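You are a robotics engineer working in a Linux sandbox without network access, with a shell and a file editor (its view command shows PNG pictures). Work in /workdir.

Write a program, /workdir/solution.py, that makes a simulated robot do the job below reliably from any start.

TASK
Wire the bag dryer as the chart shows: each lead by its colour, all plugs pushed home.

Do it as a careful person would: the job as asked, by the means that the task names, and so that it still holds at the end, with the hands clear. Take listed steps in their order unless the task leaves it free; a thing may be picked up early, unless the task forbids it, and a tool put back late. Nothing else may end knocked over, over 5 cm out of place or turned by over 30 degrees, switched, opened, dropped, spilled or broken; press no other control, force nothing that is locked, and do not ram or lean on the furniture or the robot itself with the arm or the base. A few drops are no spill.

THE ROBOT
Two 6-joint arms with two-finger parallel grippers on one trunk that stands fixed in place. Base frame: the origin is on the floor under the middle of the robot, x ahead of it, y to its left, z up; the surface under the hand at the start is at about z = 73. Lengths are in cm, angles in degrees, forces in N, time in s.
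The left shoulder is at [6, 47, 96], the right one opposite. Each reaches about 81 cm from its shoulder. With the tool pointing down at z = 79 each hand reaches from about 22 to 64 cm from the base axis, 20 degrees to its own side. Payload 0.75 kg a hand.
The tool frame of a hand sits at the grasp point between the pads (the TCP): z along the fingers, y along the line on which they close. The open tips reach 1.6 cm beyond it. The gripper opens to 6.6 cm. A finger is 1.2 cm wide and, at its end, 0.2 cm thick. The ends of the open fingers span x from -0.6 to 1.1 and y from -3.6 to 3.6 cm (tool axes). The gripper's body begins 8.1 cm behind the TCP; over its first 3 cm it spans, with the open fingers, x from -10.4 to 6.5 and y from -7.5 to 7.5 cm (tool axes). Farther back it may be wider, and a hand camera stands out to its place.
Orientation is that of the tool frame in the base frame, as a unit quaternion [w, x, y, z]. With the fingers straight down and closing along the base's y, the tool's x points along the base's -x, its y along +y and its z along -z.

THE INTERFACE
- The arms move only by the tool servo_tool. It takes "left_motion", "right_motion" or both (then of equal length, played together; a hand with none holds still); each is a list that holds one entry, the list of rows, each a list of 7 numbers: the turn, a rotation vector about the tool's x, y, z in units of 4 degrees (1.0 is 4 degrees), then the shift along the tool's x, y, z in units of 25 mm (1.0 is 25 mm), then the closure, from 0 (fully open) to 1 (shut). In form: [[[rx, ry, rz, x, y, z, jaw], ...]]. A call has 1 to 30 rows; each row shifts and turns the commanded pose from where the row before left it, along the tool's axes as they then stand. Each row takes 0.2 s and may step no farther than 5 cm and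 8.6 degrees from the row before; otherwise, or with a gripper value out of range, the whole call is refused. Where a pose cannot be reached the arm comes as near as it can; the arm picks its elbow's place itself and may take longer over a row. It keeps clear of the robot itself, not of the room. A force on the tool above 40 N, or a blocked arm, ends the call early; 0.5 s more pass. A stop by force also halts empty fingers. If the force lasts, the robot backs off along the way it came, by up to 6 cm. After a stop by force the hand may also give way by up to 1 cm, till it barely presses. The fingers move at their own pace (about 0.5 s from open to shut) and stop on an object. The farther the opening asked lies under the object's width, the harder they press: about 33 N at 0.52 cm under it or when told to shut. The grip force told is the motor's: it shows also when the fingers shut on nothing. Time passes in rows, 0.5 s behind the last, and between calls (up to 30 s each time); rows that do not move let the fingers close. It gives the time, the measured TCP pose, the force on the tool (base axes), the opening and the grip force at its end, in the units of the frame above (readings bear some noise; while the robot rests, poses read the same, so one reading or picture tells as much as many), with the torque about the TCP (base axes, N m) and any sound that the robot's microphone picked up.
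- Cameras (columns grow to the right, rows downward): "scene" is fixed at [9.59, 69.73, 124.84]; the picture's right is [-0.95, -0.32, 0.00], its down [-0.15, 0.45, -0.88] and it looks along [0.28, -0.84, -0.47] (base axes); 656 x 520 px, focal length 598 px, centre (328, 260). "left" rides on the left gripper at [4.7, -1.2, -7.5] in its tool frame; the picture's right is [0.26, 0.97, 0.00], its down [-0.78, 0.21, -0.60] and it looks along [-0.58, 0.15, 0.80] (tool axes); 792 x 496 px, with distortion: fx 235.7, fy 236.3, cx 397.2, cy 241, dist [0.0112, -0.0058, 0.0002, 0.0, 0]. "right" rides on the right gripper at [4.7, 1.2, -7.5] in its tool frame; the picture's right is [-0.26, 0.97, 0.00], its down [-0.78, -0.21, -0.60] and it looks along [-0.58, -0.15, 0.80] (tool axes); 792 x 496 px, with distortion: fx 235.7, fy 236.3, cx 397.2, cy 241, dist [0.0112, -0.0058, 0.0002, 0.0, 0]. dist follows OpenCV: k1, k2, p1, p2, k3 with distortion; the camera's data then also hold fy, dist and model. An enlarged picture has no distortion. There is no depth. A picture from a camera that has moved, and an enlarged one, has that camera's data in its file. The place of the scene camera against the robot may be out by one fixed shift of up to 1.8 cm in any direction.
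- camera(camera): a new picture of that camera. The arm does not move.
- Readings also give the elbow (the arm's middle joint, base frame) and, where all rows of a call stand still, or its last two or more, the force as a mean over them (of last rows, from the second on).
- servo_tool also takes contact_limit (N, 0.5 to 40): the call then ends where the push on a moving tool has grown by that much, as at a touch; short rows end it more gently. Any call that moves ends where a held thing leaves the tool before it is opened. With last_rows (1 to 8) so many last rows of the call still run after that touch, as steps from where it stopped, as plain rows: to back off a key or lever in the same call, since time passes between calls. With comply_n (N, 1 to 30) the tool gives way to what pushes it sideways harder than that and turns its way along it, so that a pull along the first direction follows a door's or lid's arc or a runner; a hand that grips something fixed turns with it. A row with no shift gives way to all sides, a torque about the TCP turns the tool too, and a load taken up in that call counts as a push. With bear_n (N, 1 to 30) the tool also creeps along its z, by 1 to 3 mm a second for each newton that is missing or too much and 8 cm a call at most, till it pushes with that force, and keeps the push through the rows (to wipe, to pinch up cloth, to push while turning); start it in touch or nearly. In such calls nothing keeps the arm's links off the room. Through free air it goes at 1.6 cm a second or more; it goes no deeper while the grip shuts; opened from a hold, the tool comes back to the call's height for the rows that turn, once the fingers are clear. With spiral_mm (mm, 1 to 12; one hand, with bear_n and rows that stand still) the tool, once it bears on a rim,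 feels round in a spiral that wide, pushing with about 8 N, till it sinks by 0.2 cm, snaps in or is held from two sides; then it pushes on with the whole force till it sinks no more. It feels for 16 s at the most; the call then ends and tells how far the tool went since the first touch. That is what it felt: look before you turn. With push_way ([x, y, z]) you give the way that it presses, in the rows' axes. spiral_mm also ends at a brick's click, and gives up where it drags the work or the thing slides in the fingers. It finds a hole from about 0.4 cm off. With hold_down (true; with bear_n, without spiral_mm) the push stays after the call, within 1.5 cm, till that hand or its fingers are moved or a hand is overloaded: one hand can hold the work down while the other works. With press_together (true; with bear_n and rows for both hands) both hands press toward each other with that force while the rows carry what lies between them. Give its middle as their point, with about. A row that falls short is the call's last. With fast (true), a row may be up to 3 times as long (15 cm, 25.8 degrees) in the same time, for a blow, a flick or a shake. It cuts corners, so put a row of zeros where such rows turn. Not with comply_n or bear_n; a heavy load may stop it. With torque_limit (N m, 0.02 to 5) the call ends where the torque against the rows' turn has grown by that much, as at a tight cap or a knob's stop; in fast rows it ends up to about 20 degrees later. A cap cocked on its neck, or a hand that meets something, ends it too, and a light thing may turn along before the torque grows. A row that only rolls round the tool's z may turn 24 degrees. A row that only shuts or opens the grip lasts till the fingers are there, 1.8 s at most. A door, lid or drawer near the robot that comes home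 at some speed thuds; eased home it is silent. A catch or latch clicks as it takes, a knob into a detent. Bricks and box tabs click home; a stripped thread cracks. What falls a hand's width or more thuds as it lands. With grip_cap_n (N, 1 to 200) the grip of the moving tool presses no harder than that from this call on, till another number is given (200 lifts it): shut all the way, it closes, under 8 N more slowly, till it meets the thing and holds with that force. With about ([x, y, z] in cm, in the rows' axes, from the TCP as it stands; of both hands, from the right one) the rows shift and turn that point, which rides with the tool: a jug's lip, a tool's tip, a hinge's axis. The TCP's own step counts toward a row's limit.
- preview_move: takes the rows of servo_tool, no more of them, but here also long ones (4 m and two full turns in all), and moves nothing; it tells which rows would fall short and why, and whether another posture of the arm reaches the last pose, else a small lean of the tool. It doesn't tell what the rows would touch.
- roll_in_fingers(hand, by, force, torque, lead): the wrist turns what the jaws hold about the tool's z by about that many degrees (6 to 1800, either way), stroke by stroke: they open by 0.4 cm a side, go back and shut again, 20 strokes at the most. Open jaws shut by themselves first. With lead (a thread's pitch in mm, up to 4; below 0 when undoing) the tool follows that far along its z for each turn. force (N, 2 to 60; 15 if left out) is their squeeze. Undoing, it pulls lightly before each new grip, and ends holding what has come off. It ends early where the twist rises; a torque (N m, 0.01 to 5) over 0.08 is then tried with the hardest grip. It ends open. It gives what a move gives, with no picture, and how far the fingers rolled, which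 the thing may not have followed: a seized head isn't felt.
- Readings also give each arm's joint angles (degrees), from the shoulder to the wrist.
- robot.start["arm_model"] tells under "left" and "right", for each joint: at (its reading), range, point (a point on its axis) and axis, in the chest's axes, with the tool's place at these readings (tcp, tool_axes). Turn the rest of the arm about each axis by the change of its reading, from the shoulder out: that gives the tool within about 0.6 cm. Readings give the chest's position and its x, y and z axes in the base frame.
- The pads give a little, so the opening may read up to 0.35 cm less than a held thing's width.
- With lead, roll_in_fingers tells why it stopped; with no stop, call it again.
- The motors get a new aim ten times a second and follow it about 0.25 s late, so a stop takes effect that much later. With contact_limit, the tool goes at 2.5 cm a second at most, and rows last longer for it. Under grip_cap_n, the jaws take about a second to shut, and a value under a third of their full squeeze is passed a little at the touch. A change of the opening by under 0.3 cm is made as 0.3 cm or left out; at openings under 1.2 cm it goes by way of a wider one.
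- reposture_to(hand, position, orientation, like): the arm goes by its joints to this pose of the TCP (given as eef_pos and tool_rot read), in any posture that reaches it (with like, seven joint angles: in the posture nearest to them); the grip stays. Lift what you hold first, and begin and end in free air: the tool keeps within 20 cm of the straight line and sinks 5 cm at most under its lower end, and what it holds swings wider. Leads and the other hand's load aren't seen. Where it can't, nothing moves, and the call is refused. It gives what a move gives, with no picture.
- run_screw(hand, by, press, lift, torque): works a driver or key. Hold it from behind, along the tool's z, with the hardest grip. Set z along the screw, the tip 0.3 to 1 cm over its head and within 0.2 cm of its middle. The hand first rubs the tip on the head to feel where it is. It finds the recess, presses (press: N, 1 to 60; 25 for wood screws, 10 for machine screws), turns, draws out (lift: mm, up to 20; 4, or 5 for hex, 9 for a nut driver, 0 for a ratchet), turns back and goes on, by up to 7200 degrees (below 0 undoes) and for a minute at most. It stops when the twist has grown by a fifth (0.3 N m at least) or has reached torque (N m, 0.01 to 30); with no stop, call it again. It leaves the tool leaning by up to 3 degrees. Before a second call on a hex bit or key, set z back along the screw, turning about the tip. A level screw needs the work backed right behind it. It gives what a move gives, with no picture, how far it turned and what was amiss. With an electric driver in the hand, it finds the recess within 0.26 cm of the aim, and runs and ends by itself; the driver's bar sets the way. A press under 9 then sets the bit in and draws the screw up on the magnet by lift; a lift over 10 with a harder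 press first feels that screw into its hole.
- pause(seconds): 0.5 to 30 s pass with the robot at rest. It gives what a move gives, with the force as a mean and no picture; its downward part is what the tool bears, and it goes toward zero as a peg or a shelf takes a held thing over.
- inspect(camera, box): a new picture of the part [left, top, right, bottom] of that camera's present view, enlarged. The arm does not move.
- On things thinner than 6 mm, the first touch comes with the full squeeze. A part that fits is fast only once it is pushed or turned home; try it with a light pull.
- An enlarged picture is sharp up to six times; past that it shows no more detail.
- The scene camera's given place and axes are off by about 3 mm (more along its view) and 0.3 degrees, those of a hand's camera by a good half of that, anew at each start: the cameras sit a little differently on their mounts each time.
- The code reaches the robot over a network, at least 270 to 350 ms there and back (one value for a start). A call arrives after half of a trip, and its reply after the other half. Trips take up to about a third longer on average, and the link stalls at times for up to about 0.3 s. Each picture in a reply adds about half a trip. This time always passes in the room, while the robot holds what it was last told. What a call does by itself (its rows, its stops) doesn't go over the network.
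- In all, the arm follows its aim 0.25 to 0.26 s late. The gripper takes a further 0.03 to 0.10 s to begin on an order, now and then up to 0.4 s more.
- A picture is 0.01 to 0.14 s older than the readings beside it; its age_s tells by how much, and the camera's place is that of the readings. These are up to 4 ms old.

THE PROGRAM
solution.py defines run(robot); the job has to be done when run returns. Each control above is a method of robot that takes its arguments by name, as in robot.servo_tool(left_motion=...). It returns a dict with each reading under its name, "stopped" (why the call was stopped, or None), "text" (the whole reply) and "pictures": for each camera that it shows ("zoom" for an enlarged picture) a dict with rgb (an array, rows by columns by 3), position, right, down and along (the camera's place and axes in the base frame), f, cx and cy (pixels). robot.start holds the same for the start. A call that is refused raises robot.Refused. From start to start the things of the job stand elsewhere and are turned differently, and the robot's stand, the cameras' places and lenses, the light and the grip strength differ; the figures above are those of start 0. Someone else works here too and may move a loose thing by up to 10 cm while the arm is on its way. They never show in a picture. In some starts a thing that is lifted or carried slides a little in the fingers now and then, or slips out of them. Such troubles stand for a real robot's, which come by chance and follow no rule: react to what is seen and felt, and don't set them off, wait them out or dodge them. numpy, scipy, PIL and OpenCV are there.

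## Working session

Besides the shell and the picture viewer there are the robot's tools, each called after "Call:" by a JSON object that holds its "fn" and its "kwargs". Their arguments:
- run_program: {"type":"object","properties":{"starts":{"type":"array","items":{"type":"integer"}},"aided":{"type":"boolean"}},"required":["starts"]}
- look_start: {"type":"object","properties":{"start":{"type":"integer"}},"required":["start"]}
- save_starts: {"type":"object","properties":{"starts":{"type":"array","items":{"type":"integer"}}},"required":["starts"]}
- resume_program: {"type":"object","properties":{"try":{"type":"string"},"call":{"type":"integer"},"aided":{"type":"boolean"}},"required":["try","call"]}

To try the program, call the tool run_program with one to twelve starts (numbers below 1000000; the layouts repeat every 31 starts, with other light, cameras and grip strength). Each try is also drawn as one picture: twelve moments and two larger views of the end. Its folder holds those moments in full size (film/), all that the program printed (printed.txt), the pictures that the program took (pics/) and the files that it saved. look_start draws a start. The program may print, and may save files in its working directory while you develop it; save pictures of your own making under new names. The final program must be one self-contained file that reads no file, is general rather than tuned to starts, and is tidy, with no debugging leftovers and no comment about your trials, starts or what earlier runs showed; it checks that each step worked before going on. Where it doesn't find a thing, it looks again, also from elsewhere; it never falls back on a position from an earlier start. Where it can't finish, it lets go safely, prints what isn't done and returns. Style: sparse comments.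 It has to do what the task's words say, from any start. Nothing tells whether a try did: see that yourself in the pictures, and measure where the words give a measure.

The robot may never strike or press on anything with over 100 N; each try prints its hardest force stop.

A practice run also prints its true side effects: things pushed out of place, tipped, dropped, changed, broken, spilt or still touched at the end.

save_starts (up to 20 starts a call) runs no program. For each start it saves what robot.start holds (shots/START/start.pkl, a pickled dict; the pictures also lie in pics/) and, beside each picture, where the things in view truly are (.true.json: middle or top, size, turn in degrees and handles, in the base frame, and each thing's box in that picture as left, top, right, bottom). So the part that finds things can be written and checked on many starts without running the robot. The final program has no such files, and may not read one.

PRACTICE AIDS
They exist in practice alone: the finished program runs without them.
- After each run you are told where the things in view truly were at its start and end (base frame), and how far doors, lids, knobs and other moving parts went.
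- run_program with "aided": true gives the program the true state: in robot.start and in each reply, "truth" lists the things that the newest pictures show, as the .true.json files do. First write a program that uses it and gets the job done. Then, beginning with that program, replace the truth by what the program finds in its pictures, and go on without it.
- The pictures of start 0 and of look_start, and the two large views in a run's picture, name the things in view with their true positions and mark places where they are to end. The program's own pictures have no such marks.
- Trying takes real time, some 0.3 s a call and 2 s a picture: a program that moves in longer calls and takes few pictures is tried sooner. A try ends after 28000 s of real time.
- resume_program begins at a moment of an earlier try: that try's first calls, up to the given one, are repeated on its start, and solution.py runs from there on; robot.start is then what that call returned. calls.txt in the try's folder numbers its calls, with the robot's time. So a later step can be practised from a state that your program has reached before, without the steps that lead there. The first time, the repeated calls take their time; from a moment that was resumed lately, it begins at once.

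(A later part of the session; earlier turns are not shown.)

Call:
{"fn": "run_program", "kwargs": {"starts": [4052,5324,6596,7869,9453,11035,12586,14172,15754,17343,18930,20508], "aided": true}}

```text
start 4052: the program ran to its end; ended at 597 s after 395 calls; force stops 0; side effects: none; picture: runs/021_start4052/film.png
truly, at the start (base frame, cm): red lead middle [25.3, 23.8, 73.2]; red plug middle [35.6, 9.5, 73.6], turned -94.0 degrees; red plug middle [37.6, 36.4, 73.6], turned -94.0 degrees; white lead middle [29.2, 22.8, 73.3]; white plug middle [36.4, 13.9, 73.6], turned -98.0 degrees; white plug middle [38.7, 29.2, 73.6], turned -98.0 degrees; yellow lead middle [31.1, -1.0, 73.4]; yellow plug middle [39.4, 5.8, 73.6], turned -98.0 degrees; yellow plug middle [39.2, -9.9, 73.6], turned -99.0 degrees; blue lead middle [29.0, -14.0, 73.2]; blue plug middle [43.5, -3.5, 73.6], turned -100.0 degrees; blue plug middle [37.0, -29.6, 73.6], turned -103.0 degrees; wiring chart middle [71.6, 5.7, 86.3], turned -90.0 degrees
truly, at the end (base frame, cm): red lead middle [34.9, 22.4, 74.6]; red plug middle [46.6, 11.0, 77.2], turned -90.0 degrees; red plug middle [46.6, 33.5, 77.2], turned -90.0 degrees; white lead middle [38.3, 14.0, 76.0]; white plug middle [46.8, 7.0, 77.2], turned -90.0 degrees; white plug middle [46.8, 20.8, 77.2], turned -90.0 degrees; yellow lead middle [38.4, -4.8, 76.0]; yellow plug middle [46.6, 3.0, 77.2], turned -90.0 degrees; yellow plug middle [46.6, -12.5, 77.2], turned -90.0 degrees; blue lead middle [35.2, -13.7, 74.6]; blue plug middle [46.6, -1.0, 77.2], turned -90.0 degrees; blue plug middle [46.6, -26.0, 77.2], turned -90.0 degrees
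yellow plug for 3: injected slip
blue plug for 4: injected slip
white plug for 2: injected slip
white plug for 2: the fingers do not get down beside the lead
All plugs are home.

start 5324: the program ran to its end; ended at 597 s after 379 calls; force stops 0; side effects: none; picture: runs/021_start5324/film.png
truly, at the start (base frame, cm): red lead middle [24.9, 12.2, 73.2]; red plug middle [40.3, 3.5, 73.6], turned -70.0 degrees; red plug middle [30.9, 28.8, 73.6], turned -70.0 degrees; white lead middle [28.4, 18.0, 73.3]; white plug middle [34.6, 8.4, 73.6], turned -105.0 degrees; white plug middle [38.5, 23.3, 73.6], turned -105.0 degrees; yellow lead middle [29.6, -18.2, 73.3]; yellow plug middle [34.0, -7.7, 73.6], turned -66.0 degrees; yellow plug middle [40.3, -21.9, 73.6], turned -66.0 degrees; blue lead middle [25.3, -14.1, 73.2]; blue plug middle [37.7, -1.5, 73.6], turned -94.0 degrees; blue plug middle [35.5, -28.4, 73.6], turned -95.0 degrees; wiring chart middle [71.9, 0.0, 86.3], turned -90.0 degrees
truly, at the end (base frame, cm): red lead middle [35.0, 16.9, 74.6]; red plug middle [46.6, 6.0, 77.2], turned -90.0 degrees; red plug middle [46.6, 28.5, 77.2], turned -90.0 degrees; white lead middle [38.3, 9.0, 76.0]; white plug middle [46.8, 2.0, 77.2], turned -90.0 degrees; white plug middle [46.8, 15.8, 77.2], turned -90.0 degrees; yellow lead middle [38.4, -9.8, 76.0]; yellow plug middle [46.6, -2.0, 77.2], turned -90.0 degrees; yellow plug middle [46.6, -17.5, 77.2], turned -90.0 degrees; blue lead middle [35.3, -18.2, 74.6]; blue plug middle [46.6, -6.0, 77.2], turned -90.0 degrees; blue plug middle [46.6, -31.0, 77.2], turned -90.0 degrees
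yellow plug for drying plate: injected slip
blue plug for blower: the plug is not where it was
white plug for 2: injected slip
yellow plug for 3: injected slip
All plugs are home.

start 6596: the program ran to its end; ended at 683 s after 421 calls; force stops 0; side effects: none; picture: runs/021_start6596/film.png
truly, at the start (base frame, cm): red lead middle [31.0, 15.5, 73.2]; red plug middle [44.1, 3.8, 73.6], turned -82.0 degrees; red plug middle [40.3, 30.5, 73.6], turned -82.0 degrees; white lead middle [34.3, 20.9, 73.3]; white plug middle [36.4, 9.7, 73.6], turned -127.0 degrees; white plug middle [45.6, 22.1, 73.6], turned -127.0 degrees; yellow lead middle [27.9, -19.9, 73.3]; yellow plug middle [32.6, -9.5, 73.6], turned -68.0 degrees; yellow plug middle [38.5, -23.9, 73.6], turned -68.0 degrees; blue lead middle [24.1, -19.3, 73.2]; blue plug middle [32.6, -3.8, 73.6], turned -79.0 degrees; blue plug middle [37.9, -30.2, 73.6], turned -79.0 degrees
truly, at the end (base frame, cm): red lead middle [34.9, 16.9, 74.7]; red plug middle [46.6, 6.0, 77.2], turned -90.0 degrees; red plug middle [46.6, 28.5, 77.2], turned -90.0 degrees; white lead middle [38.3, 9.2, 76.0]; white plug middle [46.8, 2.0, 77.2], turned -90.0 degrees; white plug middle [46.8, 15.8, 77.2], turned -90.0 degrees; yellow lead middle [38.4, -9.8, 76.0]; yellow plug middle [46.6, -2.0, 77.2], turned -90.0 degrees; yellow plug middle [46.6, -17.5, 77.2], turned -90.0 degrees; blue lead middle [35.3, -18.3, 74.6]; blue plug middle [46.6, -6.0, 77.2], turned -90.0 degrees; blue plug middle [46.6, -31.0, 77.2], turned -90.0 degrees
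blue plug for blower: injected slip
blue plug for blower: injected slip
blue plug for blower: injected slip
All plugs are home.

start 7869: the program ran to its end; ended at 637 s after 398 calls; force stops 0; side effects: none; picture: runs/021_start7869/film.png
truly, at the start (base frame, cm): red lead middle [30.0, 19.1, 73.3]; red plug middle [43.1, 8.5, 73.7], turned -74.0 degrees; red plug middle [38.8, 34.3, 73.6], turned -80.0 degrees; white lead middle [32.7, 22.4, 73.3]; white plug middle [40.6, 14.1, 73.6], turned -93.0 degrees; white plug middle [41.6, 29.6, 73.6], turned -94.0 degrees; yellow lead middle [37.5, -11.9, 73.3]; yellow plug middle [45.8, -4.3, 73.6], turned -91.0 degrees; yellow plug middle [45.6, -19.8, 73.6], turned -91.0 degrees; blue lead middle [28.9, -7.1, 73.4]; blue plug middle [42.7, 3.5, 73.6], turned -105.0 degrees; blue plug middle [36.8, -22.6, 73.6], turned -103.0 degrees
truly, at the end (base frame, cm): red lead middle [42.2, 16.0, 74.4]; red plug middle [50.9, -0.8, 74.3], turned -98.0 degrees; red plug middle [51.6, 33.5, 77.2], turned -90.0 degrees; white lead middle [43.3, 13.9, 75.8]; white plug middle [51.8, 7.0, 77.2], turned -90.0 degrees; white plug middle [51.8, 20.8, 77.2], turned -90.0 degrees; yellow lead middle [43.4, -4.8, 76.1]; yellow plug middle [51.6, 3.0, 77.2], turned -90.0 degrees; yellow plug middle [51.6, -12.5, 77.2], turned -89.0 degrees; blue lead middle [40.6, -12.1, 74.6]; blue plug middle [51.6, -1.0, 77.2], turned -90.0 degrees; blue plug middle [51.5, -26.0, 77.2], turned -90.0 degrees
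blue plug for blower: injected slip
white plug for bag counter: injected slip
yellow plug for 3: injected slip
red plug for 1: the plug is not where it was
red plug for 1: the plug is not where it was
Not done: the red plug is not home in port 1

start 9453: the program ran to its end; ended at 626 s after 417 calls; force stops 0; side effects: none; picture: runs/021_start9453/film.png
truly, at the start (base frame, cm): red lead middle [29.8, 22.4, 73.2]; red plug middle [41.8, 9.6, 73.6], turned -87.0 degrees; red plug middle [40.3, 36.5, 73.6], turned -87.0 degrees; white lead middle [22.7, 11.7, 73.3]; white plug middle [32.0, 5.1, 73.6], turned -83.0 degrees; white plug middle [30.0, 20.5, 73.6], turned -83.0 degrees; yellow lead middle [27.5, -6.5, 73.3]; yellow plug middle [38.1, -2.4, 73.6], turned -112.0 degrees; yellow plug middle [32.3, -16.8, 73.6], turned -112.0 degrees; blue lead middle [29.6, -9.8, 73.4]; blue plug middle [40.1, 6.0, 73.6], turned -87.0 degrees; blue plug middle [41.6, -20.9, 73.6], turned -87.0 degrees; wiring chart middle [70.6, 3.7, 86.3], turned -89.0 degrees
truly, at the end (base frame, cm): red lead middle [34.9, 22.1, 74.7]; red plug middle [46.6, 11.0, 77.2], turned -90.0 degrees; red plug middle [46.6, 33.5, 77.2], turned -90.0 degrees; white lead middle [38.3, 13.9, 76.0]; white plug middle [46.8, 7.0, 77.2], turned -90.0 degrees; white plug middle [46.8, 20.8, 77.2], turned -90.0 degrees; yellow lead middle [38.5, -4.8, 75.7]; yellow plug middle [46.6, 3.0, 77.2], turned -90.0 degrees; yellow plug middle [46.6, -12.5, 77.2], turned -90.0 degrees; blue lead middle [35.1, -14.9, 74.6]; blue plug middle [46.6, -1.0, 77.1], turned -90.0 degrees; blue plug middle [46.6, -26.0, 77.2], turned -90.0 degrees
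blue plug for blower: the plug is not where it was
red plug for paste warmer: injected slip
white plug for 2: the plug is not where it was
red plug for paste warmer: injected slip
blue plug for blower: injected slip
All plugs are home.

start 11035: the program ran to its end; ended at 675 s after 465 calls; force stops 0; side effects: none; picture: runs/021_start11035/film.png
truly, at the start (base frame, cm): red lead middle [30.0, 18.7, 73.2]; red plug middle [41.7, 5.5, 73.6], turned -89.0 degrees; red plug middle [41.0, 32.5, 73.6], turned -89.0 degrees; white lead middle [32.4, 16.1, 73.3]; white plug middle [42.9, 11.4, 73.6], turned -71.0 degrees; white plug middle [38.0, 26.2, 73.6], turned -72.0 degrees; yellow lead middle [35.3, -9.2, 73.3]; yellow plug middle [43.6, -1.5, 73.6], turned -90.0 degrees; yellow plug middle [43.5, -17.0, 73.6], turned -90.0 degrees; blue lead middle [27.3, -12.3, 73.2]; blue plug middle [33.9, 4.0, 73.6], turned -72.0 degrees; blue plug middle [42.3, -21.7, 73.6], turned -72.0 degrees; wiring chart middle [74.6, 3.6, 86.3], turned -85.0 degrees
truly, at the end (base frame, cm): red lead middle [40.0, 21.9, 74.6]; red plug middle [51.6, 11.0, 77.2], turned -90.0 degrees; red plug middle [51.6, 33.5, 77.2], turned -90.0 degrees; white lead middle [43.3, 14.0, 76.0]; white plug middle [51.8, 7.0, 77.2], turned -90.0 degrees; white plug middle [51.8, 20.8, 77.2], turned -90.0 degrees; yellow lead middle [43.5, -4.7, 75.7]; yellow plug middle [51.6, 3.0, 77.2], turned -90.0 degrees; yellow plug middle [51.6, -12.5, 77.2], turned -90.0 degrees; blue lead middle [40.1, -13.5, 74.6]; blue plug middle [51.6, -1.0, 77.2], turned -90.0 degrees; blue plug middle [51.6, -26.0, 77.2], turned -90.0 degrees
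yellow plug for drying plate: the plug is not where it was
blue plug for blower: injected slip
white plug for bag counter: injected slip
white plug for bag counter: injected slip
All plugs are home.

start 12586: the program ran to its end; ended at 649 s after 423 calls; force stops 0; side effects: none; picture: runs/021_start12586/film.png
truly, at the start (base frame, cm): red lead middle [24.5, 15.0, 73.2]; red plug middle [36.0, 1.5, 73.6], turned -90.0 degrees; red plug middle [35.8, 28.5, 73.6], turned -90.0 degrees; white lead middle [28.7, 13.1, 73.3]; white plug middle [37.6, 5.9, 73.6], turned -86.0 degrees; white plug middle [36.6, 21.4, 73.6], turned -86.0 degrees; yellow lead middle [32.6, -15.2, 73.3]; yellow plug middle [42.4, -9.4, 73.6], turned -102.0 degrees; yellow plug middle [39.1, -24.5, 73.6], turned -102.0 degrees; blue lead middle [26.8, -17.8, 73.2]; blue plug middle [37.7, -4.0, 73.6], turned -88.0 degrees; blue plug middle [38.5, -31.0, 73.6], turned -88.0 degrees; wiring chart middle [70.4, -0.6, 86.3], turned -88.0 degrees
truly, at the end (base frame, cm): red lead middle [35.0, 17.0, 74.6]; red plug middle [46.6, 6.0, 77.2], turned -91.0 degrees; red plug middle [46.6, 28.5, 77.2], turned -90.0 degrees; white lead middle [38.3, 8.9, 75.9]; white plug middle [46.8, 2.0, 77.2], turned -90.0 degrees; white plug middle [46.8, 15.8, 77.2], turned -90.0 degrees; yellow lead middle [38.4, -9.8, 76.0]; yellow plug middle [46.6, -2.0, 77.2], turned -90.0 degrees; yellow plug middle [46.6, -17.5, 77.2], turned -90.0 degrees; blue lead middle [35.2, -18.7, 74.6]; blue plug middle [46.6, -6.0, 77.2], turned -90.0 degrees; blue plug middle [46.6, -31.0, 77.2], turned -90.0 degrees
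white plug for bag counter: injected slip
red plug for paste warmer: injected slip
blue plug for 4: injected slip
All plugs are home.

start 14172: the program ran to its end; ended at 779 s after 481 calls; force stops 0; side effects: none; picture: runs/021_start14172/film.png
truly, at the start (base frame, cm): red lead middle [27.4, 12.9, 73.2]; red plug middle [42.1, 3.2, 73.6], turned -73.0 degrees; red plug middle [34.4, 29.1, 73.6], turned -73.0 degrees; white lead middle [26.9, 16.2, 73.3]; white plug middle [36.5, 9.9, 73.6], turned -81.0 degrees; white plug middle [34.0, 25.2, 73.6], turned -81.0 degrees; yellow lead middle [31.1, -19.1, 73.4]; yellow plug middle [39.8, -11.5, 73.6], turned -91.0 degrees; yellow plug middle [38.9, -27.0, 73.6], turned -91.0 degrees; blue lead middle [26.2, -10.8, 73.3]; blue plug middle [33.1, 5.5, 73.7], turned -73.0 degrees; blue plug middle [41.0, -20.3, 73.6], turned -74.0 degrees
truly, at the end (base frame, cm): red lead middle [34.8, 17.4, 74.6]; red plug middle [46.6, 6.0, 77.2], turned -90.0 degrees; red plug middle [46.6, 28.5, 77.2], turned -90.0 degrees; white lead middle [38.3, 9.0, 75.9]; white plug middle [46.8, 2.0, 77.2], turned -90.0 degrees; white plug middle [46.8, 15.8, 77.2], turned -90.0 degrees; yellow lead middle [38.0, -13.5, 74.8]; yellow plug middle [46.6, -2.0, 77.2], turned -89.0 degrees; yellow plug middle [35.9, -30.1, 74.0], turned 175.0 degrees; blue lead middle [35.3, -16.2, 74.5]; blue plug middle [46.6, -6.0, 77.2], turned -90.0 degrees; blue plug middle [46.6, -31.0, 77.2], turned -90.0 degrees
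blue plug for blower: the plug is not where it was
white plug for bag counter: injected slip
white plug for bag counter: injected slip
yellow plug for drying plate: the fingers shut to 1.6 cm
yellow plug for drying plate: the fingers shut to 1.6 cm
yellow plug for drying plate: the fingers shut to 1.6 cm
white plug for bag counter: injected slip
yellow plug for drying plate: the fingers shut to 1.6 cm
yellow plug for drying plate: the fingers shut to 1.6 cm
yellow plug for drying plate: the fingers shut to 1.6 cm
Not done: the yellow plug is not home in drying plate

start 15754: the program ran to its end; ended at 694 s after 454 calls; force stops 0; side effects: none; picture: runs/021_start15754/film.png
truly, at the start (base frame, cm): red lead middle [29.6, 3.6, 73.2]; red plug middle [42.6, -8.3, 73.6], turned -82.0 degrees; red plug middle [39.0, 18.4, 73.6], turned -82.0 degrees; white lead middle [35.4, 5.7, 73.3]; white plug middle [42.8, -3.1, 73.6], turned -97.0 degrees; white plug middle [44.7, 12.3, 73.6], turned -97.0 degrees; yellow lead middle [35.8, -25.4, 73.3]; yellow plug middle [45.6, -19.6, 73.6], turned -103.0 degrees; yellow plug middle [42.2, -34.8, 73.6], turned -103.0 degrees; blue lead middle [33.7, -24.5, 73.2]; blue plug middle [46.2, -12.0, 73.6], turned -95.0 degrees; blue plug middle [43.8, -38.9, 73.6], turned -95.0 degrees
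truly, at the end (base frame, cm): red lead middle [40.0, 7.0, 74.7]; red plug middle [51.6, -4.0, 77.2], turned -90.0 degrees; red plug middle [51.6, 18.5, 77.2], turned -90.0 degrees; white lead middle [43.3, -1.0, 76.0]; white plug middle [51.8, -8.0, 77.2], turned -90.0 degrees; white plug middle [51.8, 5.8, 77.2], turned -90.0 degrees; yellow lead middle [43.4, -19.8, 76.0]; yellow plug middle [51.6, -12.0, 77.2], turned -89.0 degrees; yellow plug middle [51.6, -27.5, 77.2], turned -90.0 degrees; blue lead middle [40.3, -28.2, 74.6]; blue plug middle [51.6, -16.0, 77.2], turned -90.0 degrees; blue plug middle [51.6, -41.0, 77.2], turned -90.0 degrees
red plug for paste warmer: injected slip
red plug for paste warmer: the plug is not where it was
red plug for paste warmer: injected slip
red plug for paste warmer: injected slip
All plugs are home.

start 17343: the program ran to its end; ended at 599 s after 397 calls; force stops 0; side effects: none; picture: runs/021_start17343/film.png
truly, at the start (base frame, cm): red lead middle [28.0, 23.9, 73.2]; red plug middle [40.3, 11.2, 73.6], turned -86.0 degrees; red plug middle [38.3, 38.2, 73.6], turned -86.0 degrees; white lead middle [23.6, 23.0, 73.6]; white plug middle [32.0, 15.2, 73.7], turned -91.0 degrees; white plug middle [32.1, 30.7, 73.6], turned -91.0 degrees; yellow lead middle [26.6, -6.3, 73.4]; yellow plug middle [32.0, 3.7, 73.6], turned -71.0 degrees; yellow plug middle [37.0, -11.0, 73.6], turned -71.0 degrees; blue lead middle [30.6, -12.4, 73.2]; blue plug middle [42.6, 0.6, 73.6], turned -93.0 degrees; blue plug middle [41.2, -26.4, 73.6], turned -93.0 degrees; wiring chart middle [70.9, 9.7, 86.3], turned -89.0 degrees
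truly, at the end (base frame, cm): red lead middle [34.8, 27.4, 74.6]; red plug middle [46.6, 16.0, 77.2], turned -90.0 degrees; red plug middle [46.6, 38.5, 77.2], turned -90.0 degrees; white lead middle [38.1, 17.9, 75.8]; white plug middle [46.8, 12.0, 77.2], turned -90.0 degrees; white plug middle [46.8, 25.8, 77.2], turned -90.0 degrees; yellow lead middle [38.4, 0.2, 76.0]; yellow plug middle [46.6, 8.0, 77.2], turned -90.0 degrees; yellow plug middle [46.6, -7.5, 77.2], turned -90.0 degrees; blue lead middle [35.2, -8.6, 74.6]; blue plug middle [46.6, 4.0, 77.2], turned -90.0 degrees; blue plug middle [46.6, -21.0, 77.2], turned -90.0 degrees
yellow plug for drying plate: the plug is not where it was
blue plug for blower: injected slip
red plug for 1: injected slip
white plug for 2: injected slip
All plugs are home.

start 18930: the program ran to its end; ended at 641 s after 398 calls; force stops 0; side effects: none; picture: runs/021_start18930/film.png
truly, at the start (base frame, cm): red lead middle [27.7, 15.8, 73.2]; red plug middle [37.1, 0.8, 73.6], turned -100.0 degrees; red plug middle [40.6, 27.6, 73.6], turned -97.0 degrees; white lead middle [26.2, 12.1, 73.5]; white plug middle [36.2, 6.8, 73.6], turned -75.0 degrees; white plug middle [32.7, 21.4, 73.6], turned -76.0 degrees; yellow lead middle [27.3, -19.7, 73.3]; yellow plug middle [31.3, -9.1, 73.6], turned -62.0 degrees; yellow plug middle [38.1, -22.8, 73.6], turned -63.0 degrees; blue lead middle [29.4, -20.6, 73.3]; blue plug middle [43.2, -8.3, 73.6], turned -101.0 degrees; blue plug middle [37.3, -34.7, 73.6], turned -91.0 degrees; wiring chart middle [71.5, 0.4, 86.3], turned -90.0 degrees
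truly, at the end (base frame, cm): red lead middle [35.0, 16.9, 74.6]; red plug middle [46.6, 6.0, 77.2], turned -90.0 degrees; red plug middle [46.6, 28.5, 77.2], turned -90.0 degrees; white lead middle [38.3, 8.9, 76.0]; white plug middle [46.8, 2.0, 77.2], turned -90.0 degrees; white plug middle [46.8, 15.8, 77.2], turned -90.0 degrees; yellow lead middle [38.5, -9.7, 75.7]; yellow plug middle [46.6, -2.0, 77.2], turned -90.0 degrees; yellow plug middle [46.6, -17.5, 77.2], turned -90.0 degrees; blue lead middle [35.3, -18.5, 74.6]; blue plug middle [46.6, -6.0, 77.2], turned -90.0 degrees; blue plug middle [46.6, -31.0, 77.2], turned -90.0 degrees
yellow plug for 3: the plug is not where it was
yellow plug for 3: injected slip
white plug for 2: injected slip
white plug for 2: injected slip
All plugs are home.

start 20508: the program ran to its end; ended at 552 s after 360 calls; force stops 0; side effects: none; picture: runs/021_start20508/film.png
truly, at the start (base frame, cm): red lead middle [28.8, 16.4, 73.2]; red plug middle [41.2, 3.6, 73.6], turned -88.0 degrees; red plug middle [39.2, 30.6, 73.6], turned -86.0 degrees; white lead middle [25.3, 14.7, 73.6]; white plug middle [34.8, 9.0, 73.6], turned -77.0 degrees; white plug middle [32.6, 23.5, 73.6], turned -80.0 degrees; yellow lead middle [29.1, -17.2, 73.3]; yellow plug middle [35.2, -7.6, 73.6], turned -76.0 degrees; yellow plug middle [39.0, -22.7, 73.6], turned -76.0 degrees; blue lead middle [27.2, -12.0, 73.2]; blue plug middle [43.1, -4.5, 73.6], turned -115.0 degrees; blue plug middle [31.9, -29.0, 73.6], turned -115.0 degrees; wiring chart middle [71.6, 1.1, 86.3], turned -91.0 degrees
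truly, at the end (base frame, cm): red lead middle [35.0, 16.9, 74.6]; red plug middle [46.6, 6.0, 77.2], turned -90.0 degrees; red plug middle [46.6, 28.5, 77.2], turned -90.0 degrees; white lead middle [38.3, 9.0, 75.9]; white plug middle [46.8, 2.0, 77.1], turned -90.0 degrees; white plug middle [46.8, 15.8, 77.2], turned -90.0 degrees; yellow lead middle [38.4, -9.8, 76.0]; yellow plug middle [46.6, -2.0, 77.2], turned -90.0 degrees; yellow plug middle [46.6, -17.5, 77.2], turned -90.0 degrees; blue lead middle [35.2, -18.2, 74.6]; blue plug middle [46.6, -6.0, 77.2], turned -90.0 degrees; blue plug middle [46.6, -31.0, 77.2], turned -90.0 degrees
yellow plug for 3: injected slip
white plug for 2: injected slip
white plug for 2: injected slip
All plugs are home.
```

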